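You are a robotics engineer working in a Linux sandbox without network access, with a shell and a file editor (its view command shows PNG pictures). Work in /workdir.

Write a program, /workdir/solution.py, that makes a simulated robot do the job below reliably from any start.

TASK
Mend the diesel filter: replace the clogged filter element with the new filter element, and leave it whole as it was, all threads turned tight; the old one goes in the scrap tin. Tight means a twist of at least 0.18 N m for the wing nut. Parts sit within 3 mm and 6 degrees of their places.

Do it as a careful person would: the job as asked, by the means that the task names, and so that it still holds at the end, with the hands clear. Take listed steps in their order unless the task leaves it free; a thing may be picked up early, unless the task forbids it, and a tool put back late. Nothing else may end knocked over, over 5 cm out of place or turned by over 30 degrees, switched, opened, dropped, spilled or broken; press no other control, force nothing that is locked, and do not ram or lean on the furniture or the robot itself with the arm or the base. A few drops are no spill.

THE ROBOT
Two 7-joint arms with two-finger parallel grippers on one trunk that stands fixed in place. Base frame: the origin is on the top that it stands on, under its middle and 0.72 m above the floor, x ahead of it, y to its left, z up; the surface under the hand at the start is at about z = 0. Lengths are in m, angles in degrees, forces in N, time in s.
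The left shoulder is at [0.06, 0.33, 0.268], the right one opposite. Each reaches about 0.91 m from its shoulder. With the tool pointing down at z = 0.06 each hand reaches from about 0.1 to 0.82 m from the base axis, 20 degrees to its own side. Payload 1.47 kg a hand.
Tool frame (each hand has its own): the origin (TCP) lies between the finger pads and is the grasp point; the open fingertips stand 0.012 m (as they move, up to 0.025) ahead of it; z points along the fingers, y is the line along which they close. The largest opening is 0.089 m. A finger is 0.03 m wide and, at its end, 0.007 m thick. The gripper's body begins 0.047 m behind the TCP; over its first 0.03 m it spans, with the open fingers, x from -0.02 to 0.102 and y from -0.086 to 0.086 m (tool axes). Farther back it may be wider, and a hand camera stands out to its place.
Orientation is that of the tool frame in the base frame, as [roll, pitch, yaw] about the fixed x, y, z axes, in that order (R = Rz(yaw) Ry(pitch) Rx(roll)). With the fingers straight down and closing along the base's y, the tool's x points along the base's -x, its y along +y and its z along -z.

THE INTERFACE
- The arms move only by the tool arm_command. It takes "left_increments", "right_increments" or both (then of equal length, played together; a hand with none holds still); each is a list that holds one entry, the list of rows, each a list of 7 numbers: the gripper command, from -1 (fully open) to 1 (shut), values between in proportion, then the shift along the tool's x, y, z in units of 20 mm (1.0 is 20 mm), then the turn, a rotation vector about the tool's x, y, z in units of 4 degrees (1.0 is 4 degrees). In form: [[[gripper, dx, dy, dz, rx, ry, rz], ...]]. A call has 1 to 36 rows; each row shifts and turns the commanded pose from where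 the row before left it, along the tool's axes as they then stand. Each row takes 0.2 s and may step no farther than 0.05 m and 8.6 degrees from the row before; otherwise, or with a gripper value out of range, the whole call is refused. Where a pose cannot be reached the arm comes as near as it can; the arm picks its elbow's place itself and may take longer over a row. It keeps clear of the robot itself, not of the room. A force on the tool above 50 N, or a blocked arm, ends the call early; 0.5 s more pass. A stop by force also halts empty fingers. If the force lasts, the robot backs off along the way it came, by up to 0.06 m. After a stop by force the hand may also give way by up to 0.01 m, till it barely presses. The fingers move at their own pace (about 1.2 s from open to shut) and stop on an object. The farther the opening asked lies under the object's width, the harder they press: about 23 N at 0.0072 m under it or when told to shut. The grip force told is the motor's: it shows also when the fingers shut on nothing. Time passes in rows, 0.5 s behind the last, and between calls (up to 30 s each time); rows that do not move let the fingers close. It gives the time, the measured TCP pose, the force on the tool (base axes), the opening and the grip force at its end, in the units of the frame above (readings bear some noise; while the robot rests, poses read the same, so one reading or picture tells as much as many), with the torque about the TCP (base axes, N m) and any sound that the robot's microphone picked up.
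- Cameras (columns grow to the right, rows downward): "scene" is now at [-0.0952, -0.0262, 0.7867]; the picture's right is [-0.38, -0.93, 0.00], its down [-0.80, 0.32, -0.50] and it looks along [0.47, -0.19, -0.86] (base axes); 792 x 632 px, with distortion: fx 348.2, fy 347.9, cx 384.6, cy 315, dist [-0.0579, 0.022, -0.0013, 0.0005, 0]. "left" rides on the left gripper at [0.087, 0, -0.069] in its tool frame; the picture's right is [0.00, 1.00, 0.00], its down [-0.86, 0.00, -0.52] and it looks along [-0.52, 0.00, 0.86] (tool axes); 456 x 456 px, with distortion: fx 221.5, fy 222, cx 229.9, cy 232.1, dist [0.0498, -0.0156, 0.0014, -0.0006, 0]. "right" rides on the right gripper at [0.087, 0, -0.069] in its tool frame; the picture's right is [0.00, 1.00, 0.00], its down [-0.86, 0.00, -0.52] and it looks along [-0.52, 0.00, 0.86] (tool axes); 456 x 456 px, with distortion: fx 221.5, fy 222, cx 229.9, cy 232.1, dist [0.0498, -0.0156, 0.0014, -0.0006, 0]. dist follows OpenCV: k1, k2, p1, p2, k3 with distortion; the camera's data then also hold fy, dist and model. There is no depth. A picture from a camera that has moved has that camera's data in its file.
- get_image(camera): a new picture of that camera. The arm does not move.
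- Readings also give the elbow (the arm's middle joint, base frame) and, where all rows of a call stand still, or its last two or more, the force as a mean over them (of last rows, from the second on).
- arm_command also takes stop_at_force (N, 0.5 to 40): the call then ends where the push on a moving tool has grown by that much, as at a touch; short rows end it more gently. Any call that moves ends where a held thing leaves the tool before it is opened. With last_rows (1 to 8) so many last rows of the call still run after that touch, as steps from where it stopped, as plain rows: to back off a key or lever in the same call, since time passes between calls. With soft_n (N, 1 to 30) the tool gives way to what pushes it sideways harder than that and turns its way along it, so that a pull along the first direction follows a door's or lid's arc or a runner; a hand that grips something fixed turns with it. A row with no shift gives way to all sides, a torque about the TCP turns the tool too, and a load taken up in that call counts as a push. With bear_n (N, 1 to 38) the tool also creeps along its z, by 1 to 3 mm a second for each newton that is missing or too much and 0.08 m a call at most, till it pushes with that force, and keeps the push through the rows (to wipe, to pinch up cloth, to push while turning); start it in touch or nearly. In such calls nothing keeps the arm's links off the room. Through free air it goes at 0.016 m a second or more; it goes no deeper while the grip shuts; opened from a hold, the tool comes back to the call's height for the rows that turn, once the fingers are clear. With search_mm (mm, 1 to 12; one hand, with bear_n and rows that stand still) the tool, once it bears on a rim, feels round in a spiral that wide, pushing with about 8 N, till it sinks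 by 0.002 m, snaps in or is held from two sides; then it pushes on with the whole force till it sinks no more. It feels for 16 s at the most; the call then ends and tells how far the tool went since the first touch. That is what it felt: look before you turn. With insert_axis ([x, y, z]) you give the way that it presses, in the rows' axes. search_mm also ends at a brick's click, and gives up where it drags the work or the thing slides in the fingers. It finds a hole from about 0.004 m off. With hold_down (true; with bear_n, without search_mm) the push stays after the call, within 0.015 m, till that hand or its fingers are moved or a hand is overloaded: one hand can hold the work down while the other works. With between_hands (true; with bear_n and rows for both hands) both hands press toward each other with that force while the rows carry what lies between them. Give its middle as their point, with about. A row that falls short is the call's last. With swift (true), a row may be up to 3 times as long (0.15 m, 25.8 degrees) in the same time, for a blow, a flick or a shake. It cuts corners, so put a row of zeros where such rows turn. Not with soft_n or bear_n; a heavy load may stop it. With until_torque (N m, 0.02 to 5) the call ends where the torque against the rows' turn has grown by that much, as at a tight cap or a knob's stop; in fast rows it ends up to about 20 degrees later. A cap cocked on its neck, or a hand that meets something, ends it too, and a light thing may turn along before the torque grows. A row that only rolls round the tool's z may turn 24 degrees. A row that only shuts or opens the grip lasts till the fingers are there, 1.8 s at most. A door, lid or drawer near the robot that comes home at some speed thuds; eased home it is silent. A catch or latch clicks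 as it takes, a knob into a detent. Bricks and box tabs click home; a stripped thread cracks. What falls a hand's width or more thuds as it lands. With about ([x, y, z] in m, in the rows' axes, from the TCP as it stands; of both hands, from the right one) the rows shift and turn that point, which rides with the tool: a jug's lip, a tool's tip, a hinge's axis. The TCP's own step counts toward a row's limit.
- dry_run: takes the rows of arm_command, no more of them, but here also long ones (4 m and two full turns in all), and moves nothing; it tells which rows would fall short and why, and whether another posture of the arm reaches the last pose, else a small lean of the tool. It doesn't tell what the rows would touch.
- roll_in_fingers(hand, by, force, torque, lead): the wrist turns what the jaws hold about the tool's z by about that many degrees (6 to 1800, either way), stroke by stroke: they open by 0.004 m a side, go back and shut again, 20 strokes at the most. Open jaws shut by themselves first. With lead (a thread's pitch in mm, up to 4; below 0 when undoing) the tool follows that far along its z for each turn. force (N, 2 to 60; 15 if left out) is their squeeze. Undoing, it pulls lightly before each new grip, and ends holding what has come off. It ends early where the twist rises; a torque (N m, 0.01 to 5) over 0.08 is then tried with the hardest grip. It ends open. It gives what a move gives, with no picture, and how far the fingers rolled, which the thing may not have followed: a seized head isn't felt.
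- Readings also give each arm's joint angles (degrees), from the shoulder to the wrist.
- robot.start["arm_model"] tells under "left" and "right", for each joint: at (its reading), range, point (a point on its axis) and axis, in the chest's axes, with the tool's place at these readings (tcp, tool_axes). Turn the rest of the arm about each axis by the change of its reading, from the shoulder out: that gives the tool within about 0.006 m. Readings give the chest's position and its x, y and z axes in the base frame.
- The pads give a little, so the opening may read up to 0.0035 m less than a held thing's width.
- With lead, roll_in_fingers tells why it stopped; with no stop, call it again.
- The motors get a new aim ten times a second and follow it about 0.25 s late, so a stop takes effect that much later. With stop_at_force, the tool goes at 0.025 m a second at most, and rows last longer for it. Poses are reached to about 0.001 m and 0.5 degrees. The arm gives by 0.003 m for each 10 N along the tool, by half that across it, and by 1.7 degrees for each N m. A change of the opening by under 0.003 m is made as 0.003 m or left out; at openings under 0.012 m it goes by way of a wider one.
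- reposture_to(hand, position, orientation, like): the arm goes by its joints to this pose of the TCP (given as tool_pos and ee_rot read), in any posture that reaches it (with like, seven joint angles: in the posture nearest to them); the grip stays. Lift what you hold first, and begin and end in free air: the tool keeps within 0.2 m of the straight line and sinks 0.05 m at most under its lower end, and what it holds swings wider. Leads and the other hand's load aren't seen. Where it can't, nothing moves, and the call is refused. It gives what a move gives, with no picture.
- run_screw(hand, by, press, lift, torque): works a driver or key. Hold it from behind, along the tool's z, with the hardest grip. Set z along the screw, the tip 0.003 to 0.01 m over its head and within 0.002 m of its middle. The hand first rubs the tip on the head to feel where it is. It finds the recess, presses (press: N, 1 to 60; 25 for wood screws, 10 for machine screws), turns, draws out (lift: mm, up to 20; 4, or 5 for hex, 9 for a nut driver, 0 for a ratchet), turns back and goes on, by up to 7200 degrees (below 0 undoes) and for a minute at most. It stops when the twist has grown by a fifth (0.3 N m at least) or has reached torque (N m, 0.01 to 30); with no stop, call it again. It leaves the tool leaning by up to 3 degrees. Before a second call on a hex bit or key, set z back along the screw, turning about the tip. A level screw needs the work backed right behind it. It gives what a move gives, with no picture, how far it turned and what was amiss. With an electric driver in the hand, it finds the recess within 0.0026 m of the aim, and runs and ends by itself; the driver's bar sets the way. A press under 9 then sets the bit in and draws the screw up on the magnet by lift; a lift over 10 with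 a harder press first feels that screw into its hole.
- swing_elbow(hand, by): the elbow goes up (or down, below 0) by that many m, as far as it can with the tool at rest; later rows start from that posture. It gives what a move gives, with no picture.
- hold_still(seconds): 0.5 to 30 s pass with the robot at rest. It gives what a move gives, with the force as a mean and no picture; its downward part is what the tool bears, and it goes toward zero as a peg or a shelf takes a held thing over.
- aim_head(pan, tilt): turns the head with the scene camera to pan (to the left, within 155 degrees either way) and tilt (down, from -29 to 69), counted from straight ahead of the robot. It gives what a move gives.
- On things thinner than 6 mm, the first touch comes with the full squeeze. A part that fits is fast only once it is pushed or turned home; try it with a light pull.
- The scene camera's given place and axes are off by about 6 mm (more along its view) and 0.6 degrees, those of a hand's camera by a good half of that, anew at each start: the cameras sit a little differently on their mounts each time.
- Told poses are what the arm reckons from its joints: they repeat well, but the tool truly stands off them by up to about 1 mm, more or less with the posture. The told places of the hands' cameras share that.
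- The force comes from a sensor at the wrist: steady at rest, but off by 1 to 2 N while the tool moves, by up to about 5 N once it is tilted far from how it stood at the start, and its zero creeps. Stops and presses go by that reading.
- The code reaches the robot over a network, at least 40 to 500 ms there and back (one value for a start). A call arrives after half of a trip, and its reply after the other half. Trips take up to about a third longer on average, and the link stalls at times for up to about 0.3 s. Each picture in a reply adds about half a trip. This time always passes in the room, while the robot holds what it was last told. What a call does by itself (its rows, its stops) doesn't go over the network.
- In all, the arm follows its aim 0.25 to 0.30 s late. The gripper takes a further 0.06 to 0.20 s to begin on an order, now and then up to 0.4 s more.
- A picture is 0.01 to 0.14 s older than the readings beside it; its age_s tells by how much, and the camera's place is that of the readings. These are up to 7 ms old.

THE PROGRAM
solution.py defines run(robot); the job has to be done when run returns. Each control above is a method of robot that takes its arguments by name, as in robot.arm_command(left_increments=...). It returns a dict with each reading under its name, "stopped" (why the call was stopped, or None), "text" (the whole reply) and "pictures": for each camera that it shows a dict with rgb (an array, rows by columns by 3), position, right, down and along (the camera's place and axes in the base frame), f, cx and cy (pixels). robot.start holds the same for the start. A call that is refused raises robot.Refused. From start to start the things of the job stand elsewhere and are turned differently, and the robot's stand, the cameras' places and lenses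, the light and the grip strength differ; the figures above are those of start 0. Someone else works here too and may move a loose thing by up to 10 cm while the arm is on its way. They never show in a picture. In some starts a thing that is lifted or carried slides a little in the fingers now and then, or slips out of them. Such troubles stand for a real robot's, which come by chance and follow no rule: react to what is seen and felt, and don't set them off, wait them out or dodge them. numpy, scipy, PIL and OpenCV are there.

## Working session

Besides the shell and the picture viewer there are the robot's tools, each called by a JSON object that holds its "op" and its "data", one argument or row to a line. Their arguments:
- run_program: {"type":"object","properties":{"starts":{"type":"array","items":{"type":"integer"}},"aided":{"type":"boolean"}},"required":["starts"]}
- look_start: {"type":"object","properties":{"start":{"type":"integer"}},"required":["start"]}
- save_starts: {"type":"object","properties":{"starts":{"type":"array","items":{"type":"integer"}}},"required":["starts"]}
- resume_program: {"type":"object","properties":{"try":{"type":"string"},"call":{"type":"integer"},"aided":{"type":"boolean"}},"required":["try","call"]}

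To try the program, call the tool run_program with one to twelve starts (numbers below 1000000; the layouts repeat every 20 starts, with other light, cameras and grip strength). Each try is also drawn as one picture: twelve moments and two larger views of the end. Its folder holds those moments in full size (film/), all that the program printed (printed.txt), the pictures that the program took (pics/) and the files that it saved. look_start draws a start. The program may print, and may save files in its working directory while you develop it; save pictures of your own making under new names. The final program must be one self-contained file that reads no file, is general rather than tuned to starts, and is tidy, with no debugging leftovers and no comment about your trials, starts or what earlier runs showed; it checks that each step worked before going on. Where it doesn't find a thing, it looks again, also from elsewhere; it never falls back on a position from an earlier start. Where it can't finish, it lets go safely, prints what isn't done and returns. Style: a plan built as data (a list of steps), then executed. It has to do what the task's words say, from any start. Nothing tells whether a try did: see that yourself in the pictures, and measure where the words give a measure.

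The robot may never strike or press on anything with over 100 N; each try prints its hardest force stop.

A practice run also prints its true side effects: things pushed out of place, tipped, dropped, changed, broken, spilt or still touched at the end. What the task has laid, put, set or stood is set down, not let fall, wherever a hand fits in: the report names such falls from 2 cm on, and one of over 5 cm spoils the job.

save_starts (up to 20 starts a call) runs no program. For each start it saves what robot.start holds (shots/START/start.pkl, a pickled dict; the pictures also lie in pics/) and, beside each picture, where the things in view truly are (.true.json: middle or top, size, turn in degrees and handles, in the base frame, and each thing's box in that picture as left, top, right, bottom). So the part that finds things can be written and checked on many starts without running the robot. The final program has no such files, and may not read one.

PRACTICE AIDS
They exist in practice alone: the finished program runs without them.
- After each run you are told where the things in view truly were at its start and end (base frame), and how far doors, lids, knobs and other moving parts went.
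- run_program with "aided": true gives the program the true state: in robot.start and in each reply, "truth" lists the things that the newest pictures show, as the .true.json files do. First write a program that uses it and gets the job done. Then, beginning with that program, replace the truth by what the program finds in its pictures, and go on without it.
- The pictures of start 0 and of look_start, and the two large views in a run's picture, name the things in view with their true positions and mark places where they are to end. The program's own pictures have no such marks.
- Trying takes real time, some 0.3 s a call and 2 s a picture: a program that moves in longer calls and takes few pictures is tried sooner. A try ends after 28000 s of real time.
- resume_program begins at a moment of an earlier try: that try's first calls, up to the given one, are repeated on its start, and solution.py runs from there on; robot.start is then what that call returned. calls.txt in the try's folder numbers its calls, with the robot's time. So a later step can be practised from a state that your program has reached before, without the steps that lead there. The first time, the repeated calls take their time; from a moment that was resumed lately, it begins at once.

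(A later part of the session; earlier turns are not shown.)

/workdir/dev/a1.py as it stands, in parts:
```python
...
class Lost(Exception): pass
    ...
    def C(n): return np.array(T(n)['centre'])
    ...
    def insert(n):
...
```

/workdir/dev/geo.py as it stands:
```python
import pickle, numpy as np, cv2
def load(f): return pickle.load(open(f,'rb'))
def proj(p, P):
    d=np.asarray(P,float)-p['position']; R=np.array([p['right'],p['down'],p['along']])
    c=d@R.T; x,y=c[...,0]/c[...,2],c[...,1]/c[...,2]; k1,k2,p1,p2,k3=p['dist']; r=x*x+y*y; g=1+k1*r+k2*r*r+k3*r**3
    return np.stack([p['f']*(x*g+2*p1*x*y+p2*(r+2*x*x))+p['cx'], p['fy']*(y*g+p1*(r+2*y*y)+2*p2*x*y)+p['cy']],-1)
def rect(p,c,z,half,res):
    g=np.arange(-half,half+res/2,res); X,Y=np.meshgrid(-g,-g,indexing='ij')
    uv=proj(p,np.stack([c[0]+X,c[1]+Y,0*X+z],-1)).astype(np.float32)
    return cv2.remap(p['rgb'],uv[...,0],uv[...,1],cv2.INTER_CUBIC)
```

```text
[228] MOVED copper washer [0.297, 0.086, 0.243] -89.0 1 -> [0.299, 0.079, 0.243] -90.0 0 hand [0.2993 0.0802 0.2562]
[231] MOVED copper washer [0.299, 0.079, 0.243] -90.0 0 -> [0.287, 0.091, 0.244] 179.0 0 hand [0.2898 0.0901 0.2557]
[234] MOVED copper washer [0.287, 0.091, 0.244] 179.0 0 -> [0.297, 0.091, 0.187] 179.0 0 hand [0.2989 0.0903 0.2002]
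  [239] TEXT right hand out of reach, approached as far as the arm can: row 13 (row 13: joint 6, 7 at its end (1 is at the shoulder); short by 0.001 m and 8.0 degrees) [0.2977 0.0893 0.2368] 0.0285
[239] MOVED copper washer [0.297, 0.091, 0.187] 179.0 0 -> [0.297, 0.088, 0.224] -87.0 0 hand [0.2977 0.0893 0.2368]
Traceback (most recent call last):
  File "solution.py", line 259, in run
    if n != 'nut': h.move(at(xy('body'), 0.22), 0, 0); snap('look'); pick(n, 0)
                                                                     ~~~~^^^^^^
  File "solution.py", line 158, in pick
    if 20 < T(n)['tilt'] and not (n in ('new','old','washer') and T(n)['tilt'] > 160): print('TILTED', T(n)); raise Stop()
            ~^^^
  File "solution.py", line 113, in T
    def T(n): return truth[NAMES[n]]
                     ~~~~~^^^^^^^^^^
KeyError: 'pressure plate'

start 57: the program ran to its end; ended at 438 s after 335 calls; force stops 0; side effects: df cover was dropped, not set down; df plate was dropped, not set down; picture: runs/013_start57/film.png
truly, at the start (base frame, m): new filter element middle [0.544, -0.063, 0.025], turned 86.0 degrees; filter cover middle [0.35, 0.141, 0.106], turned -90.0 degrees; copper washer middle [0.35, 0.141, 0.143], turned -90.0 degrees; wing nut middle [0.35, 0.141, 0.157], turned -90.0 degrees; scrap tin middle [0.29, -0.034, 0.033], turned -90.0 degrees; filter body middle [0.35, 0.141, 0.084], turned -90.0 degrees; rubber seal middle [0.371, -0.159, 0.033], turned -90.0 degrees; rubber seal middle [0.429, -0.159, 0.033], turned -90.0 degrees; rubber seal middle [0.313, -0.159, 0.033], turned -90.0 degrees; filter board middle [0.35, 0.066, 0.008], turned -90.0 degrees; rubber seal middle [0.255, -0.159, 0.033], turned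 -90.0 degrees; dust ring middle [0.371, -0.239, 0.033], turned -90.0 degrees; dust ring middle [0.429, -0.239, 0.033], turned -90.0 degrees; thick short bolt middle [0.502, 0.369, 0.011], turned 67.0 degrees; dust ring middle [0.313, -0.239, 0.033], turned -90.0 degrees
truly, at the end (base frame, m): new filter element middle [0.544, -0.063, 0.025], turned 87.0 degrees; pressure plate middle [0.459, -0.01, 0.022], turned 92.0 degrees; filter cover middle [0.086, 0.2, 0.034], turned -103.0 degrees; copper washer middle [0.654, 0.13, 0.003], turned 65.0 degrees; wing nut middle [0.499, -0.043, 0.012], turned 66.0 degrees; clogged filter element middle [0.386, 0.118, 0.07], turned -93.0 degrees; scrap tin middle [0.29, -0.034, 0.033], turned -90.0 degrees; rubber seal middle [0.371, -0.159, 0.033], turned -90.0 degrees; rubber seal middle [0.313, -0.159, 0.033], turned -90.0 degrees; rubber seal middle [0.429, -0.159, 0.033], turned -90.0 degrees; filter body middle [0.386, 0.117, 0.084], turned -83.0 degrees; filter board middle [0.35, 0.066, 0.008], turned -90.0 degrees; rubber seal middle [0.255, -0.159, 0.033], turned -90.0 degrees; dust ring middle [0.371, -0.239, 0.033], turned -90.0 degrees; dust ring middle [0.313, -0.239, 0.033], turned -90.0 degrees; dust ring middle [0.429, -0.239, 0.033], turned -90.0 degrees
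truly, parts that move: ball stud turns from 0 (shut) to 22 (open) degrees: -0 at the start, -0 to -0 on the way, -0 at the end
short by 0.011 m and 9.0 degrees) [ 0.3491 -0.0196  0.3642] 0.0889
  [405] TEXT right hand out of reach, approached as far as the arm can: row 1 (row 1: joint 6, 7 at its end (1 is at the shoulder); short by 0.006 m and 4.0 degrees) [ 0.3488 -0.0141  0.3584] 0.0889
  [407] TEXT right hand out of reach, approached as far as the arm can: row 1 (row 1: joint 6, 7 at its end (1 is at the shoulder); short by 0.007 m and 4.0 degrees) [ 0.3477 -0.0101  0.3519] 0.0699
  [419] TEXT right hand out of reach, approached as far as the arm can: row 6 (row 6: joint 6, 7 at its end (1 is at the shoulder); short by 0.02 m and 0.0 degrees) [0.3491 0.139  0.2058] 0.0517
[419] STOPPED carrying old [0.3491 0.139  0.2058] 0.0517
  [420] TEXT right hand out of reach, approached as far as the arm can: row 3 (row 3: joint 6, 7 at its end (1 is at the shoulder); short by 0.01 m and 0.0 degrees) [0.3886 0.1116 0.2044] 0.0517
  [424] TEXT right hand out of reach, approached as far as the arm can: row 1 (row 1: joint 6, 7 at its end (1 is at the shoulder); short by 0.024 m and 1.0 degrees) [0.3887 0.1092 0.2089] 0.0889
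  [425] TEXT right hand out of reach, approached as far as the arm can: row 1 (row 1: joint 6, 7 at its end (1 is at the shoulder); short by 0.022 m and 0.0 degrees) [0.3933 0.1048 0.2153] 0.0889
[425] MOVED filter body [0.35, 0.14, 0.084] -90.0 0 -> [0.386, 0.117, 0.084] -83.0 0 hand [0.3933 0.1048 0.2153]
[425] DROP old moving 0 aim [ 0.117 -0.077] lies [ 0.036 -0.023  0.07 ] tilt 0 yaw -93.0 [0.035, 0.105]
  [427] TEXT right hand out of reach, approached as far as the arm can: row 1 (row 1: joint 6, 7 at its end (1 is at the shoulder); short by 0.002 m and 7.0 degrees) [0.3932 0.1038 0.2195] 0.0889
  [428] TEXT right hand out of reach, approached as far as the arm can: row 1 (row 1: joint 6, 7 at its end (1 is at the shoulder); short by 0.002 m and 6.0 degrees) [0.3916 0.1028 0.2189] 0.0889
  [431] TEXT right hand out of reach, approached as far as the arm can: row 7 (row 7: joint 6 at its end (1 is at the shoulder); short by 0.003 m and 4.0 degrees) [0.3791 0.1123 0.2191] 0.0889
  [433] TEXT right hand out of reach, approached as far as the arm can: row 1 (row 1: joint 6 at its end (1 is at the shoulder); short by 0.009 m and 0.0 degrees) [0.3788 0.112  0.2193] 0.0889
  [438] TEXT right hand out of reach, approached as far as the arm can: row 11 (row 11: joint 6, 7 at its end (1 is at the shoulder); short by 0.012 m and 6.0 degrees) [ 0.3652 -0.0313  0.2988] 0.0889

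start 59: the program ran to its end; ended at 513 s after 363 calls; force stops 0; side effects: df clogged was dropped, not set down; df cover was dropped, not set down; df element was dropped, not set down; picture: runs/013_start59/film.png
truly, at the start (base frame, m): new filter element middle [0.413, -0.087, 0.05], turned 157.0 degrees; filter cover middle [0.3, 0.091, 0.106], turned -90.0 degrees; copper washer middle [0.3, 0.091, 0.143], turned -90.0 degrees; wing nut middle [0.3, 0.091, 0.157], turned -90.0 degrees; scrap tin middle [0.227, -0.076, 0.033], turned -152.0 degrees; filter body middle [0.3, 0.091, 0.084], turned -90.0 degrees; rubber seal middle [0.379, -0.209, 0.033], turned -90.0 degrees; rubber seal middle [0.321, -0.209, 0.033], turned -90.0 degrees; filter board middle [0.3, 0.016, 0.008], turned -90.0 degrees; rubber seal middle [0.263, -0.209, 0.033], turned -90.0 degrees; thick short bolt middle [0.452, 0.319, 0.011], turned 67.0 degrees; dust ring middle [0.379, -0.289, 0.033], turned -90.0 degrees; dust ring middle [0.321, -0.289, 0.033], turned -90.0 degrees; rubber seal middle [0.205, -0.209, 0.033], turned -90.0 degrees; small nut middle [0.476, 0.337, 0.007], turned -30.0 degrees; small nut middle [0.492, 0.326, 0.007], turned -50.0 degrees
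truly, at the end (base frame, m): new filter element middle [0.507, 0.053, 0.028], turned 75.0 degrees; pressure plate middle [0.209, -0.104, 0.026], turned -19.0 degrees; filter cover middle [0.143, 0.007, 0.035], turned -52.0 degrees; copper washer middle [0.469, 0.058, 0.003], turned 68.0 degrees; wing nut middle [0.356, -0.032, 0.027], turned -1.0 degrees; clogged filter element middle [0.201, 0.104, 0.041], turned -101.0 degrees; scrap tin middle [0.227, -0.076, 0.033], turned -152.0 degrees; lorry joint cross middle [0.28, -0.436, 0.094], turned -90.0 degrees; dust ring middle [0.321, -0.289, 0.033], turned -90.0 degrees; dust ring middle [0.263, -0.289, 0.033], turned -90.0 degrees; rubber seal middle [0.321, -0.209, 0.033], turned -90.0 degrees; rubber seal middle [0.263, -0.209, 0.033], turned -90.0 degrees; dust ring middle [0.379, -0.289, 0.033], turned -90.0 degrees; rubber seal middle [0.379, -0.209, 0.033], turned -90.0 degrees; dust ring middle [0.205, -0.289, 0.033], turned -90.0 degrees; rubber seal middle [0.205, -0.209, 0.033], turned -90.0 degrees
truly, parts that move: ball stud turns from 0 (shut) to 22 (open) degrees: -0 at the start, -0 to -0 on the way, -0 at the end
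d: thud [ 0.3257 -0.1025  0.1926] 0.0887
[207] DROP washer rest 0 aim [ 0.026 -0.193] lies [ 0.026 -0.194  0.018] tilt 0 yaw -90.0 [0.015, 0.02]
  [222] TEXT heard: thud [0.3948 0.1438 0.1937] 0.0887
[227] DROP washer moving 0 aim [0.083 0.011] lies [ 0.078 -0.009  0.018] tilt 0 yaw -91.0 [0.015, 0.02]
   tight washer -0.0013000000000000275
  [245] TEXT heard: thud | stopped in row 8 (right hand): the held thing left the tool; the commanded pose is now the measured one [0.4143 0.0651 0.1993] 0.0
[252] DROP washer tilted 63 aim [ 0.117 -0.027] lies [ 0.169 -0.033  0.003] tilt 180 yaw 68.0 [0.0, 0.005]
[311] DROP cover moving 0 aim [-0.106 -0.059] lies [-0.157 -0.084  0.035] tilt 180 yaw -52.0 [0.0, 0.069]
  [334] TEXT stopped in row 4 (right hand): the held thing left the tool; the commanded pose is now the measured one [0.3007 0.0898 0.1968] 0.0
[334] STOPPED carrying plate [0.3007 0.0898 0.1968] 0.0
[334] inhand plate stopped [ 0.5  1.1 84.8] was [ 0.4  0.7 22. ] tilt 0 w 0.0 F [-0.1 -0.1  0. ]
[334] LOST plate stopped [0.3007 0.0898 0.1968] {'name': 'pressure plate', 'centre': [0.3, 0.091, 0.112], 'size': [0.044, 0.042, 0.014], 'yaw': -91.0, 'tilt': 0, 'foot_top_z': [0.105, 0.119]}
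[339] LIES {'name': 'pressure plate', 'centre': [0.3, 0.091, 0.112], 'size': [0.044, 0.042, 0.014], 'yaw': -91.0, 'tilt': 0, 'foot_top_z': [0.105, 0.119]} body [0.3   0.091 0.084]
[369] MOVED pressure plate [0.3, 0.092, 0.112] -91.0 0 -> [0.3, 0.091, 0.244] -91.0 0 hand [0.3005 0.0903 0.2427]
  [373] TEXT heard: thud [ 0.3376 -0.1548  0.2428] 0.0887
[377] MOVED pressure plate [0.3, 0.091, 0.244] -91.0 0 -> [0.33, -0.067, 0.092] -90.0 0 hand [ 0.3317 -0.1137  0.2997]
[377] DROP old moving 0 aim [ 0.031 -0.205] lies [ 0.029 -0.171  0.05 ] tilt 0 yaw -90.0 [0.015, 0.085]
[391] MOVED pressure plate [0.33, -0.067, 0.092] -90.0 0 -> [0.33, -0.067, 0.245] -90.0 0 hand [ 0.3287 -0.0802  0.243 ]
[396] MOVED pressure plate [0.33, -0.067, 0.245] -90.0 0 -> [0.209, -0.104, 0.026] -19.0 180 hand [0.2145 0.0959 0.2429]
  [398] TEXT heard: thud [0.2143 0.0961 0.2428] 0.0887
[402] DROP old tilted 60 aim [-0.086  0.005] lies [-0.099  0.013  0.041] tilt 90 yaw -101.0 [0.011, 0.072]
  [443] TEXT heard: thud [0.3844 0.1414 0.2432] 0.0887
[448] DROP new moving 0 aim [0.089 0.012] lies [ 0.093 -0.051  0.05 ] tilt 0 yaw 159.0 [0.015, 0.085]
  [467] TEXT heard: thud [0.4008 0.0596 0.2428] 0.0885
[472] DROP new tilted 58 aim [ 0.101 -0.032] lies [ 0.207 -0.038  0.028] tilt 94 yaw 75.0 [-0.005, 0.062]
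```

```bash
cd /workdir
cat runs/013_start*/printed.txt | grep DROP | awk '{ $1=""; print }' | sed 's/DROP//; s/aim//; s/yaw.*//' | grep -v tilted | sort | python3 -c "
import sys,re,numpy as np,collections
D=collections.defaultdict(list)
for l in sys.stdin:
    w=l.split(); v=[float(x) for x in re.findall(r'-?\d+\.?\d*(?:e-?\d+)?',l)]
    D[w[0],w[1]].append((round(np.hypot(v[3]-v[1],v[4]-v[2])*100),int(v[-1])))
for k,v in D.items(): print(k,v)
"; echo; grep -H "left the tool" runs/013_start*/printed.txt | cut -c10-200 | sed 's/; the commanded.*one//'; echo; grep -H "inhand" runs/013_start*/printed.txt | grep -v "grip\|stopped" | cut -c10-150 | head -20; echo; grep -H MOVED runs/013_start*/printed.txt | grep -v "0\.2[0-9]*\] -\?[0-9.]* [0-9] hand" | cut -c10-170 | head -24
```

```text
('cover', 'moving') [(5, 0), (5, 0), (17, 142), (20, 97), (6, 180), (8, 142), (14, 142), (3, 0)]
('new', 'moving') [(7, 0), (9, 0), (31, 90), (6, 0), (3, 0), (2, 0)]
('nut', 'moving') [(2, 0), (3, 0), (5, 0), (3, 0), (5, 0), (5, 0), (5, 0), (5, 119), (1, 0), (3, 0), (4, 0), (6, 0)]
('nut', 'rest') [(0, 0), (0, 0), (0, 0), (0, 0), (0, 0), (0, 0), (0, 0), (0, 0), (0, 0), (0, 0), (0, 0), (0, 0)]
('old', 'moving') [(3, 90), (3, 0), (10, 0), (3, 0), (2, 90), (22, 90), (6, 90), (7, 104)]
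('plate', 'moving') [(3, 0), (4, 7), (3, 17), (4, 0), (2, 0), (2, 0)]
('plate', 'rest') [(0, 0), (0, 0), (0, 0), (0, 0), (0, 0), (0, 0)]
('washer', 'moving') [(4, 0), (4, 0), (3, 0), (4, 0), (4, 0), (3, 0), (1, 0), (2, 0), (2, 0)]
('washer', 'rest') [(0, 0), (0, 0), (0, 0), (0, 0), (0, 0), (0, 0), (0, 0), (1, 0), (0, 0), (0, 0)]

start48/printed.txt:  [229] TEXT stopped in row 2 (right hand): the held thing left the tool [0.3492 0.0939 0.1972] 0.0
start49/printed.txt:  [257] TEXT stopped in row 6 (right hand): the held thing left the tool [ 0.368  -0.1286  0.1363] 0.0
start53/printed.txt:  [163] TEXT stopped in row 1 (right hand): the held thing left the tool [ 0.4274 -0.0418  0.0722] 0.0323
start55/printed.txt:  [194] TEXT stopped in row 2 (right hand): the held thing left the tool [0.2994 0.0892 0.1958] 0.0
start59/printed.txt:  [245] TEXT heard: thud | stopped in row 8 (right hand): the held thing left the tool [0.4143 0.0651 0.1993] 0.0
start59/printed.txt:  [334] TEXT stopped in row 4 (right hand): the held thing left the tool [0.3007 0.0898 0.1968] 0.0

start48/printed.txt:[188] inhand nut lifted [  3.5  -8.2 180.5] was [ 3.6 -7.6 45.5] tilt 0 w 0.0328 F [0.3 0.4 0.6]
start48/printed.txt:[272] inhand cover lifted [  0.2   1.2 146. ] was [ 0.7  0.9 49.7] tilt 0 w 0.0295 F [0.3 0.7 0.2]
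start49/printed.txt:[435] inhand plate lifted [-0.1 -0.1 28.7] was [ 0.5 -0.4 25.9] tilt 0 w 0.0186 F [-0.2 -0.4 -0.7]
start53/printed.txt:[166] inhand nut lifted [  5.   -6.7 178.9] was [ 3.3 -7.7 45. ] tilt 0 w 0.0323 F [ 0.4 -0.2  0.1]
start55/printed.txt:[221] inhand cover lifted [ -0.9   0.8 145.8] was [-0.2  0.4 49.3] tilt 0 w 0.0285 F [ 0.3  0.1 -0.3]

start42/printed.txt:[226] MOVED copper washer [0.277, 0.086, 0.018] -90.0 0 -> [0.254, 0.025, 0.018] -78.0 0 hand [0.2775 0.0856 0.0761]
start47/printed.txt:[139] MOVED wing nut [0.401, -0.021, 0.027] -180.0 0 -> [0.389, 0.031, 0.027] -177.0 1 hand [ 0.4009 -0.0216  0.0882]
start47/printed.txt:[142] MOVED wing nut [0.389, 0.031, 0.027] -177.0 1 -> [0.386, 0.042, 0.027] -177.0 0 hand [0.3887 0.0302 0.2202]
start48/printed.txt:[175] MOVED new filter element [0.439, -0.023, 0.05] 93.0 0 -> [0.442, -0.031, 0.055] 95.0 16 hand [ 0.4148 -0.0562  0.0943]
start48/printed.txt:[178] MOVED new filter element [0.442, -0.031, 0.055] 95.0 16 -> [0.448, -0.022, 0.05] 91.0 0 hand [ 0.4172 -0.0494  0.0719]
start48/printed.txt:[185] MOVED new filter element [0.448, -0.022, 0.05] 91.0 0 -> [0.45, -0.018, 0.05] 89.0 0 hand [ 0.4174 -0.0495  0.0727]
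start48/printed.txt:[227] MOVED filter cover [0.35, 0.09, 0.106] -90.0 0 -> [0.35, 0.093, 0.106] -90.0 0 hand [0.3508 0.092  0.1702]
start48/printed.txt:[227] MOVED filter body [0.35, 0.09, 0.084] -90.0 0 -> [0.35, 0.093, 0.084] -90.0 0 hand [0.3508 0.092  0.1702]
start48/printed.txt:[229] MOVED filter cover [0.35, 0.093, 0.106] -90.0 0 -> [0.346, 0.091, 0.106] -90.0 0 hand [0.3492 0.0939 0.1972]
start48/printed.txt:[229] MOVED filter body [0.35, 0.093, 0.084] -90.0 0 -> [0.346, 0.091, 0.084] -90.0 0 hand [0.3492 0.0939 0.1972]
start48/printed.txt:[293] MOVED copper washer [0.338, 0.09, 0.242] 90.0 0 -> [0.347, 0.09, 0.186] 90.0 1 hand [0.3469 0.0912 0.2002]
start49/printed.txt:[432] MOVED copper washer [0.366, -0.127, 0.018] -89.0 0 -> [0.366, -0.132, 0.018] -88.0 0 hand [ 0.3615 -0.0956  0.0479]
start49/printed.txt:[520] MOVED filter cover [0.519, 0.083, 0.042] -134.0 13 -> [0.523, 0.085, 0.042] -137.0 12 hand [0.4328 0.0585 0.2995]
start52/printed.txt:[258] MOVED new filter element [0.392, -0.116, 0.05] 139.0 0 -> [0.391, -0.102, 0.057] 147.0 21 hand [ 0.3921 -0.0449  0.0855]
start52/printed.txt:[262] MOVED new filter element [0.391, -0.102, 0.057] 147.0 21 -> [0.395, -0.118, 0.05] 144.0 0 hand [ 0.3957 -0.0446  0.2179]
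start53/printed.txt:[159] MOVED new filter element [0.453, -0.019, 0.05] 167.0 0 -> [0.455, -0.028, 0.055] 169.0 13 hand [ 0.4246 -0.0462  0.0938]
start53/printed.txt:[162] MOVED new filter element [0.455, -0.028, 0.055] 169.0 13 -> [0.46, -0.02, 0.05] 179.0 0 hand [ 0.4275 -0.0418  0.0718]
start53/printed.txt:[163] MOVED new filter element [0.46, -0.02, 0.05] 179.0 0 -> [0.463, -0.016, 0.05] 177.0 0 hand [ 0.4274 -0.0418  0.0722]
start54/printed.txt:[376] MOVED new filter element [0.549, -0.015, 0.025] 95.0 90 -> [0.576, -0.013, 0.026] 103.0 90 hand [ 0.4138 -0.0275  0.301 ]
start54/printed.txt:[402] MOVED pressure plate [0.35, 0.091, 0.112] -90.0 0 -> [0.326, 0.111, 0.112] -87.0 0 hand [0.3516 0.0904 0.1437]
start54/printed.txt:[402] MOVED clogged filter element [0.35, 0.091, 0.07] -90.0 0 -> [0.326, 0.111, 0.07] -87.0 0 hand [0.3516 0.0904 0.1437]
start54/printed.txt:[402] MOVED filter body [0.35, 0.091, 0.084] -90.0 0 -> [0.327, 0.111, 0.084] -88.0 0 hand [0.3516 0.0904 0.1437]
start54/printed.txt:[448] MOVED pressure plate [0.327, 0.111, 0.244] -87.0 0 -> [-1.025, -0.611, -0.713] -48.0 180 hand [0.2429 0.0691 0.2994]
start55/printed.txt:[234] MOVED copper washer [0.287, 0.091, 0.244] 179.0 0 -> [0.297, 0.091, 0.187] 179.0 0 hand [0.2989 0.0903 0.2002]
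```

```bash
cd /workdir
cat > dev/data.py <<'E'
import pickle, glob, cv2, numpy as np, os, sys
sys.path.insert(0,'/workdir/dev')
from geo import proj
NAMES = dict(nut='wing nut', washer='copper washer', cover='filter cover', plate='pressure plate', old='clogged filter element', new='new filter element', tin='scrap tin', body='filter body', board='filter board')
def load(f):
    d=pickle.load(open(f,'rb')); d['pic']['rgb']=cv2.imdecode(d['pic']['rgb'],1); d['file']=f
    d['T']={k:t for t in d['truth'] or [] for k,n in NAMES.items() if t['name']==n}
    d['A']={k:d['all'][n] for k,n in NAMES.items() if n in d['all']}
    return d
def crop(d,c,half,size=300,img=None):
    p=d['pic']; uv=proj(p,np.array(c)); s=p['f']*half/((np.array(c)-p['position'])@p['along']); k=size/2/s
    M=np.array([[k,0,size/2-k*uv[0]],[0,k,size/2-k*uv[1]]])
    return cv2.warpAffine(p['rgb'] if img is None else img,M,(size,size),flags=cv2.INTER_CUBIC)[:,:,::-1].copy(),M
def label(im,t,y=12): cv2.putText(im,t,(2,y),0,.4,(0,255,0),1); return im
def sheet(ims,cols,out):
    ims=list(ims)
    while len(ims)%cols: ims.append(np.zeros_like(ims[0]))
    cv2.imwrite(out,np.vstack([np.hstack(ims[r:r+cols]) for r in range(0,len(ims),cols)]))
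def tag(f): return f.split('/')[-2][-4:].replace('t','').replace('r','')+'/'+f.split('/')[-1][:-3]
E
python3 - <<'E'
import sys; sys.path.insert(0,'dev')
from data import *
ims=[]
for n,half,k in [('nut',.04,12),('cover',.065,12),('plate',.035,6),('new',.06,6)]:
    c=0
    fs=sorted(glob.glob(f'runs/013*/*_{n}_odd_near.pk'))+sorted(glob.glob(f'runs/013*/*_{n}_odd.pk'))[::2]+sorted(glob.glob(f'runs/013*/*_{n}_held.pk'))
    for f in fs:
        d=load(f)
        if n not in d['T'] or d['T'][n]['tilt']<10: continue
        ims.append(label(crop(d,d['T'][n]['centre'],half)[0],tag(f)+f" {d['T'][n]['tilt']}")); c+=1
        if c==k: break
sheet(ims,6,'pics/m1.png')
E
```

```text
(no output)
```

View /workdir/pics/m1.png

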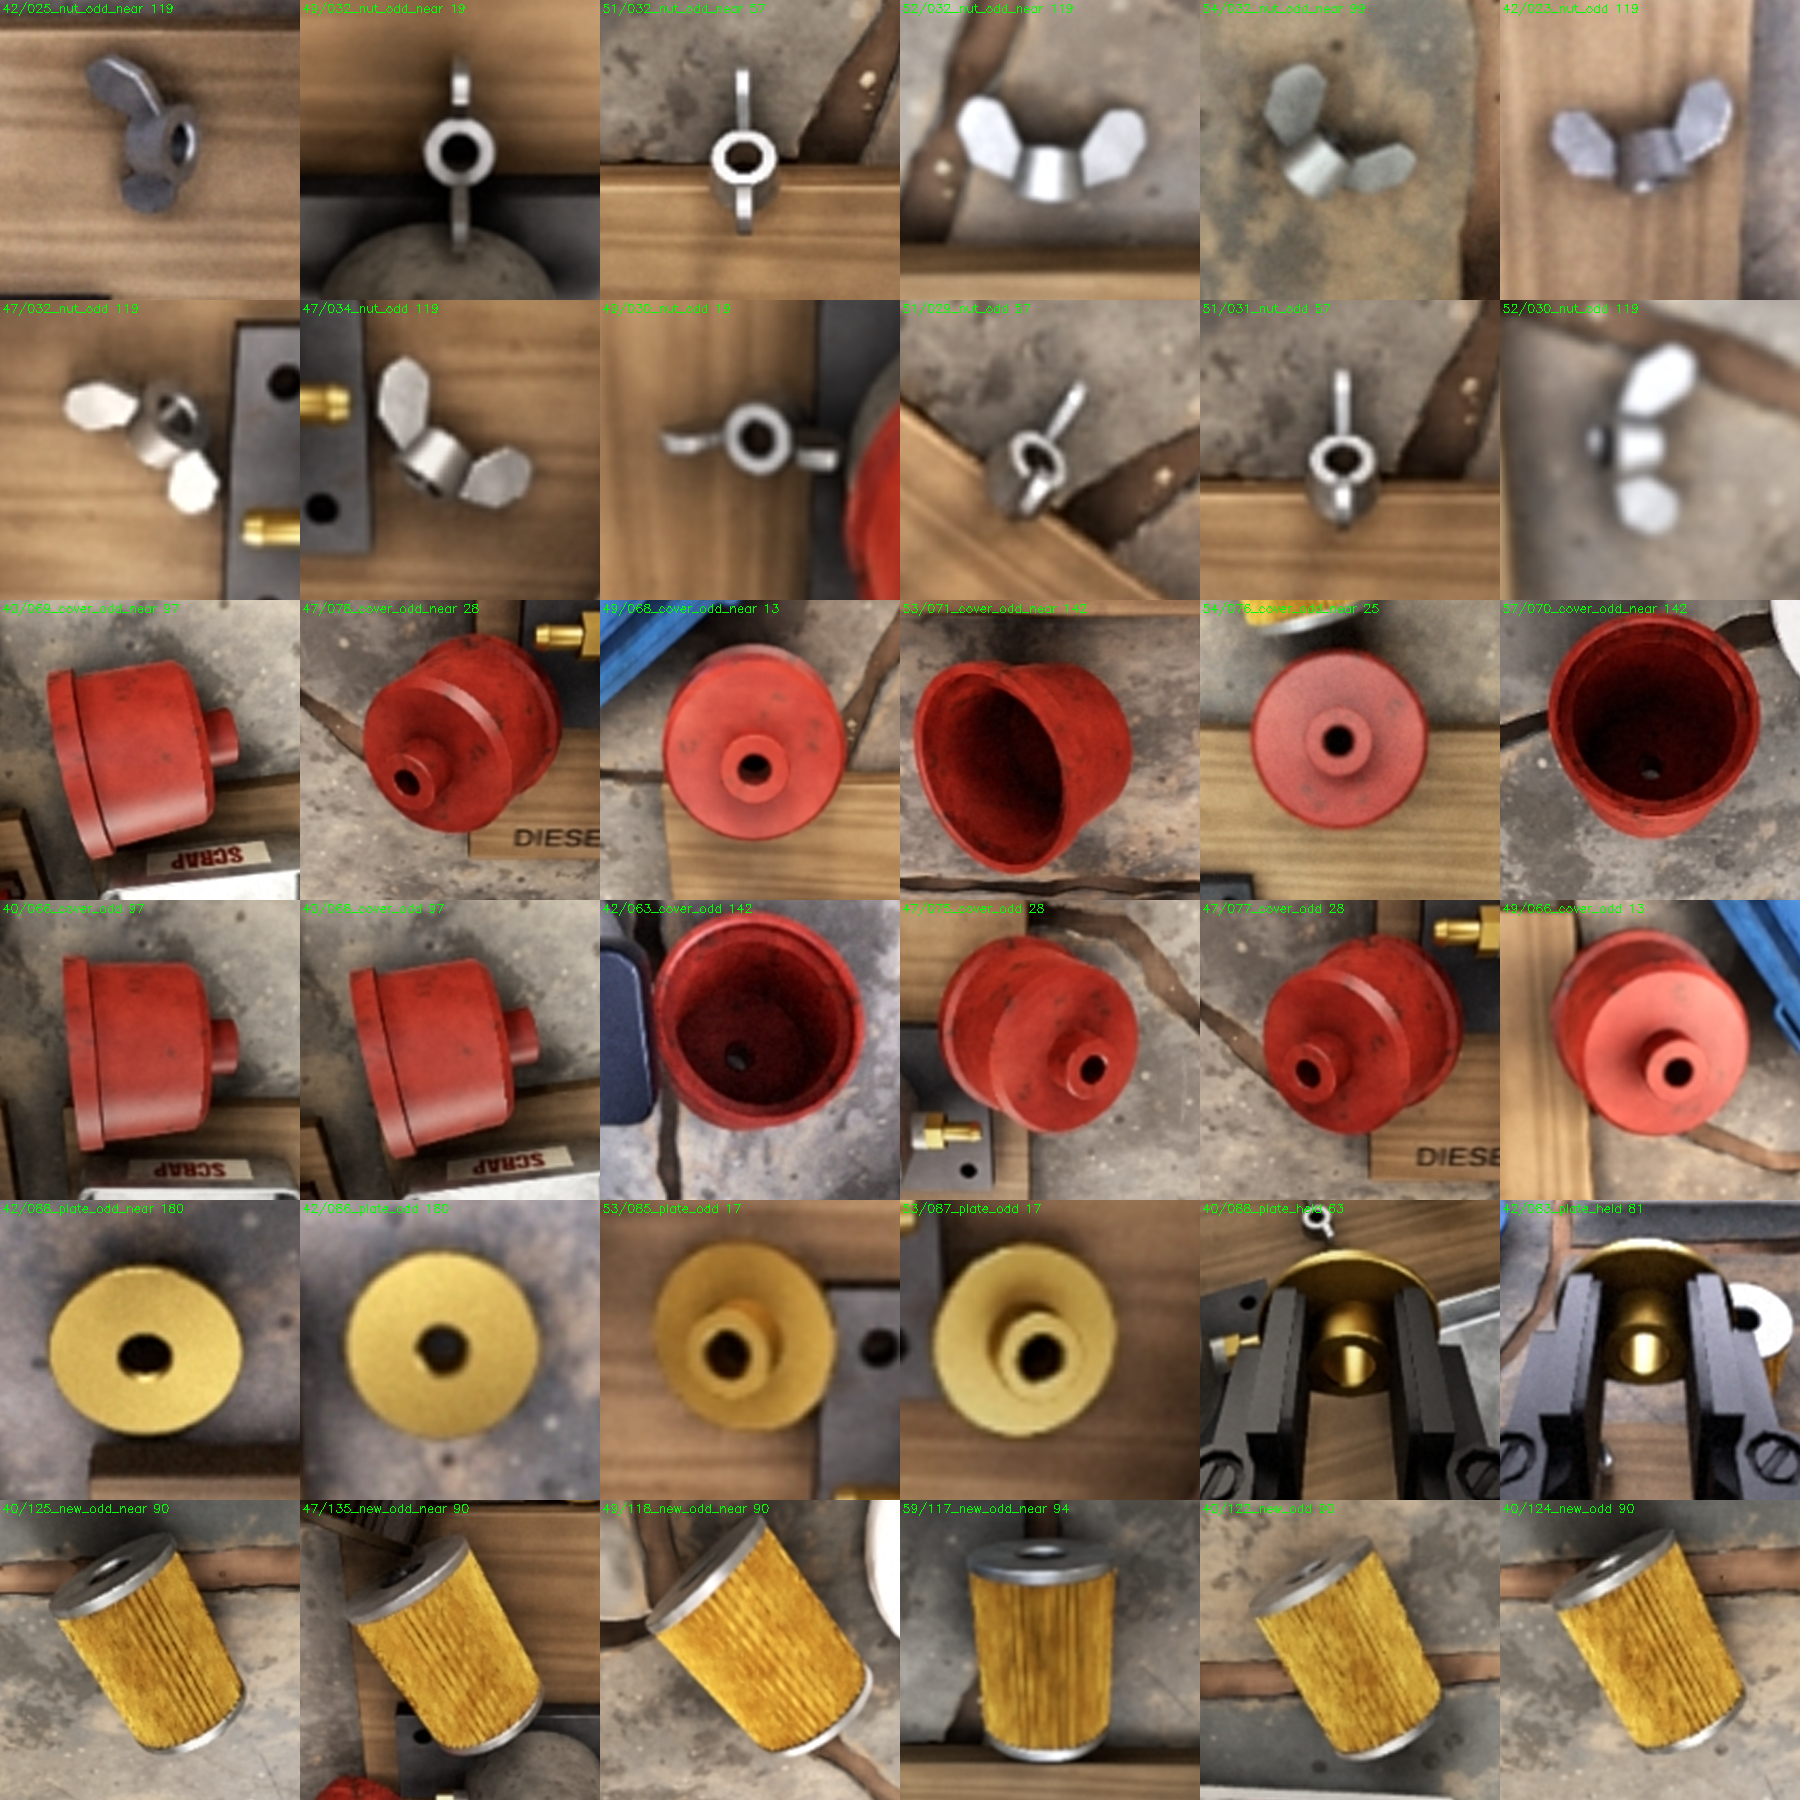

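```bash
cd /workdir; cat > dev/ba.py <<'E'
import sys; sys.path.insert(0,'/workdir/dev')
from data import *
from scipy.spatial.transform import Rotation as Rot
from scipy.optimize import least_squares
def rays(p,uv):
    K=np.array([[p['f'],0,p['cx']],[0,p['fy'],p['cy']],[0,0,1]])
    n=cv2.undistortPoints(uv.reshape(-1,1,2).astype(np.float64),K,np.array(p['dist'])).reshape(-1,2)
    return np.c_[n,np.ones(len(n))]
def camR(p):
    u,_,v=np.linalg.svd(np.array([p['right'],p['down'],p['along']]).T); return u@v
def corrected(p,x):
    R=camR(p); q=dict(p); q['position']=p['position']+R@x[:3]; R=R@Rot.from_rotvec(x[3:6]).as_matrix(); q['right'],q['down'],q['along']=R.T; return q
def calibrate(run,use_tcp=False,verbose=False):
    fs=[f for f in sorted(glob.glob(run+'/*.pk'))[:12] if 'cal' in f or 'survey' in f]
    D=[load(f) for f in fs]; F=np.array(D[0]['A']['body']['centre']); res=0.0008; half=0.28
    if use_tcp:
        Rm=np.array([[0,1,0],[-.8558,0,-.5173],[-.5173,0,.8558]]).T
        for d in D:
            R=Rot.from_euler('xyz',d['rep']['right_ee_rot'],degrees=True).as_matrix(); p=d['pic']
            p['position']=np.array(d['rep']['right_tool_pos'])+R@[.0867,0,-.0707]; p['right'],p['down'],p['along']=(R@Rm).T
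    x=np.zeros(6)
    for it in range(3):
        g=np.arange(-half,half,res); X,Y=np.meshgrid(g+F[0],g+F[1]-0.05,indexing='ij')
        on=(abs(X-F[0])<.135)&(Y>F[1]-.239)&(Y<F[1]+.089); Z=on*0.015
        ok=((abs(X-F[0])>.15)|(Y>F[1]+.105))&(Y>F[1]-.24)&(X>0.05)&~((X>F[0]+.1)&(Y>F[1]+.1))|((abs(X-F[0])<.12)&(Y>F[1]-.225)&(Y<F[1]+.075))
        P=np.stack([X,Y,Z],-1); O=[];UV=[]
        for d in D:
            q=corrected(d['pic'],x); uv=proj(q,P).astype(np.float32); gr=cv2.cvtColor(d['pic']['rgb'],cv2.COLOR_RGB2GRAY).astype(np.float32)
            o=cv2.remap(gr,uv[...,0],uv[...,1],cv2.INTER_CUBIC); o=cv2.GaussianBlur(o,(0,0),1.2)-cv2.GaussianBlur(o,(0,0),7)
            v=(uv[...,0]>15)&(uv[...,0]<440)&(uv[...,1]>15)&(uv[...,1]<245)&((P-q['position'])@q['along']>0.05)
            O.append((o,v)); UV.append(q)
        M=[]; w=16; s=9 if it==0 else 4
        for i in range(w+s+1,len(g)-w-s-1,20):
          for j in range(w+s+1,len(g)-w-s-1,20):
            if not ok[i,j]: continue
            vs=[k for k in range(len(D)) if O[k][1][i,j]]
            for a in vs:
              for b in vs:
                if b<=a: continue
                r=cv2.matchTemplate(O[b][0][i-w-s:i+w+s+1,j-w-s:j+w+s+1],O[a][0][i-w:i+w+1,j-w:j+w+1],cv2.TM_CCOEFF_NORMED); u,v=np.unravel_index(r.argmax(),r.shape)
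                if r.max()<0.85 or min(u,v)==0 or max(u,v)==2*s: continue
                H=np.array([[r[u+1,v]+r[u-1,v]-2*r[u,v],(r[u+1,v+1]+r[u-1,v-1]-r[u+1,v-1]-r[u-1,v+1])/4],[0,r[u,v+1]+r[u,v-1]-2*r[u,v]]]); H[1,0]=H[0,1]
                if np.linalg.eigvalsh(-H)[0]<0.015: continue
                e=-np.linalg.solve(H,[(r[u+1,v]-r[u-1,v])/2,(r[u,v+1]-r[u,v-1])/2])+[u-s,v-s]
                M.append((a,b,Z[i,j],*rays(D[a]['pic'],proj(UV[a],P[i,j]))[0],*rays(D[b]['pic'],proj(UV[b],P[i,j]+[e[0]*res,e[1]*res,0]))[0]))
        M=np.array(M)
        def f(x):
            Q=[corrected(d['pic'],x) for d in D]; C=np.array([q['position'] for q in Q]); R=np.array([[q['right'],q['down'],q['along']] for q in Q]); out=[]
            for k,c in ((0,3),(1,6)):
                i=M[:,k].astype(int); v=np.einsum('nj,njk->nk',M[:,c:c+3],R[i]); out.append(C[i]+v*((M[:,2]-C[i,2])/v[:,2])[:,None])
            return (out[0]-out[1])[:,:2].ravel()*1000
        x=least_squares(f,x,loss='cauchy',f_scale=0.4,x_scale=1e-3).x
    r=f(x)
    return x,np.median(abs(r)),len(M)
if __name__=='__main__':
    out={}
    for run in sorted(glob.glob('/workdir/runs/01[023]_*')):
        x,m,n=calibrate(run); out[os.path.basename(run)]=x
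        s=''
        if len(out)<6: x2,m2,n2=calibrate(run,True); s=f'tcp: {m2:.2f}'
        print(run[-11:],np.round(x[:3]*1000,1),np.round(np.degrees(x[3:]),2),f'{m:.2f}',n,s,flush=True)
    pickle.dump(out,open('/workdir/dev/ba.pkl','wb'))
E
time python3 dev/ba.py
```

```text
/010_start1 [ 1.6 -0.6  5.1] [-0.01  0.06  0.24] 0.23 3227 tcp: 0.29
/010_start2 [1.5 1.7 1.7] [-0.4   0.18  0.26] 0.20 3695 tcp: 0.26
012_start23 [-2.4  1.6  2.2] [-0.03 -0.23  0.  ] 0.27 2179 tcp: 0.33
012_start25 [-1.1  1.1  4.2] [-0.31  0.21 -0.2 ] 0.27 2372 tcp: 0.26
012_start30 [0.2 1.4 0.7] [-0.49  0.12 -0.18] 0.31 2742 tcp: 0.34
012_start36 [-1.7  3.   1.8] [-0.08  0.36 -0.26] 0.22 2510 
012_start38 [-1.6 -1.6 -0.2] [-0.39  0.14 -0.21] 0.23 2043 
012_start41 [-0.3  1.7 -7.4] [0.27 0.22 0.56] 0.35 2233 
013_start40 [-0.9  0.9  0.1] [0.1  0.02 0.08] 0.40 4552 
013_start42 [ 1.8  2.3 -1.6] [-0.03 -0.11  0.04] 0.21 4077 
013_start47 [-0.9 -0.  -1.4] [-0.37  0.3  -0.27] 0.21 4243 
013_start48 [0.9 1.1 1.4] [-0.21  0.1   0.06] 0.25 4299 
013_start49 [-2.5 -0.6  8.6] [-0.07  0.21  0.25] 0.22 4311 
013_start51 [ 2.  -0.  -2.7] [ 0.05 -0.01  0.29] 0.22 4599 
013_start52 [-1.  -0.8  2.3] [-0.33  0.39  0.05] 0.23 4080 
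013_start53 [ 3.3 -0.6  3.9] [-0.    0.1  -0.04] 0.21 4197 
013_start54 [4.7 2.3 3.2] [-0.29 -0.07  0.  ] 0.27 3812 
013_start55 [ 0.6 -0.3 -6.7] [-0.16  0.02 -0.16] 0.27 4603 
013_start57 [-0.9  2.3 -5.3] [-0.03  0.09 -0.4 ] 0.21 4713 
Still running in the background as job /tmp/bash_jobs.1000/5be6283aca61 (pid 3020).
```

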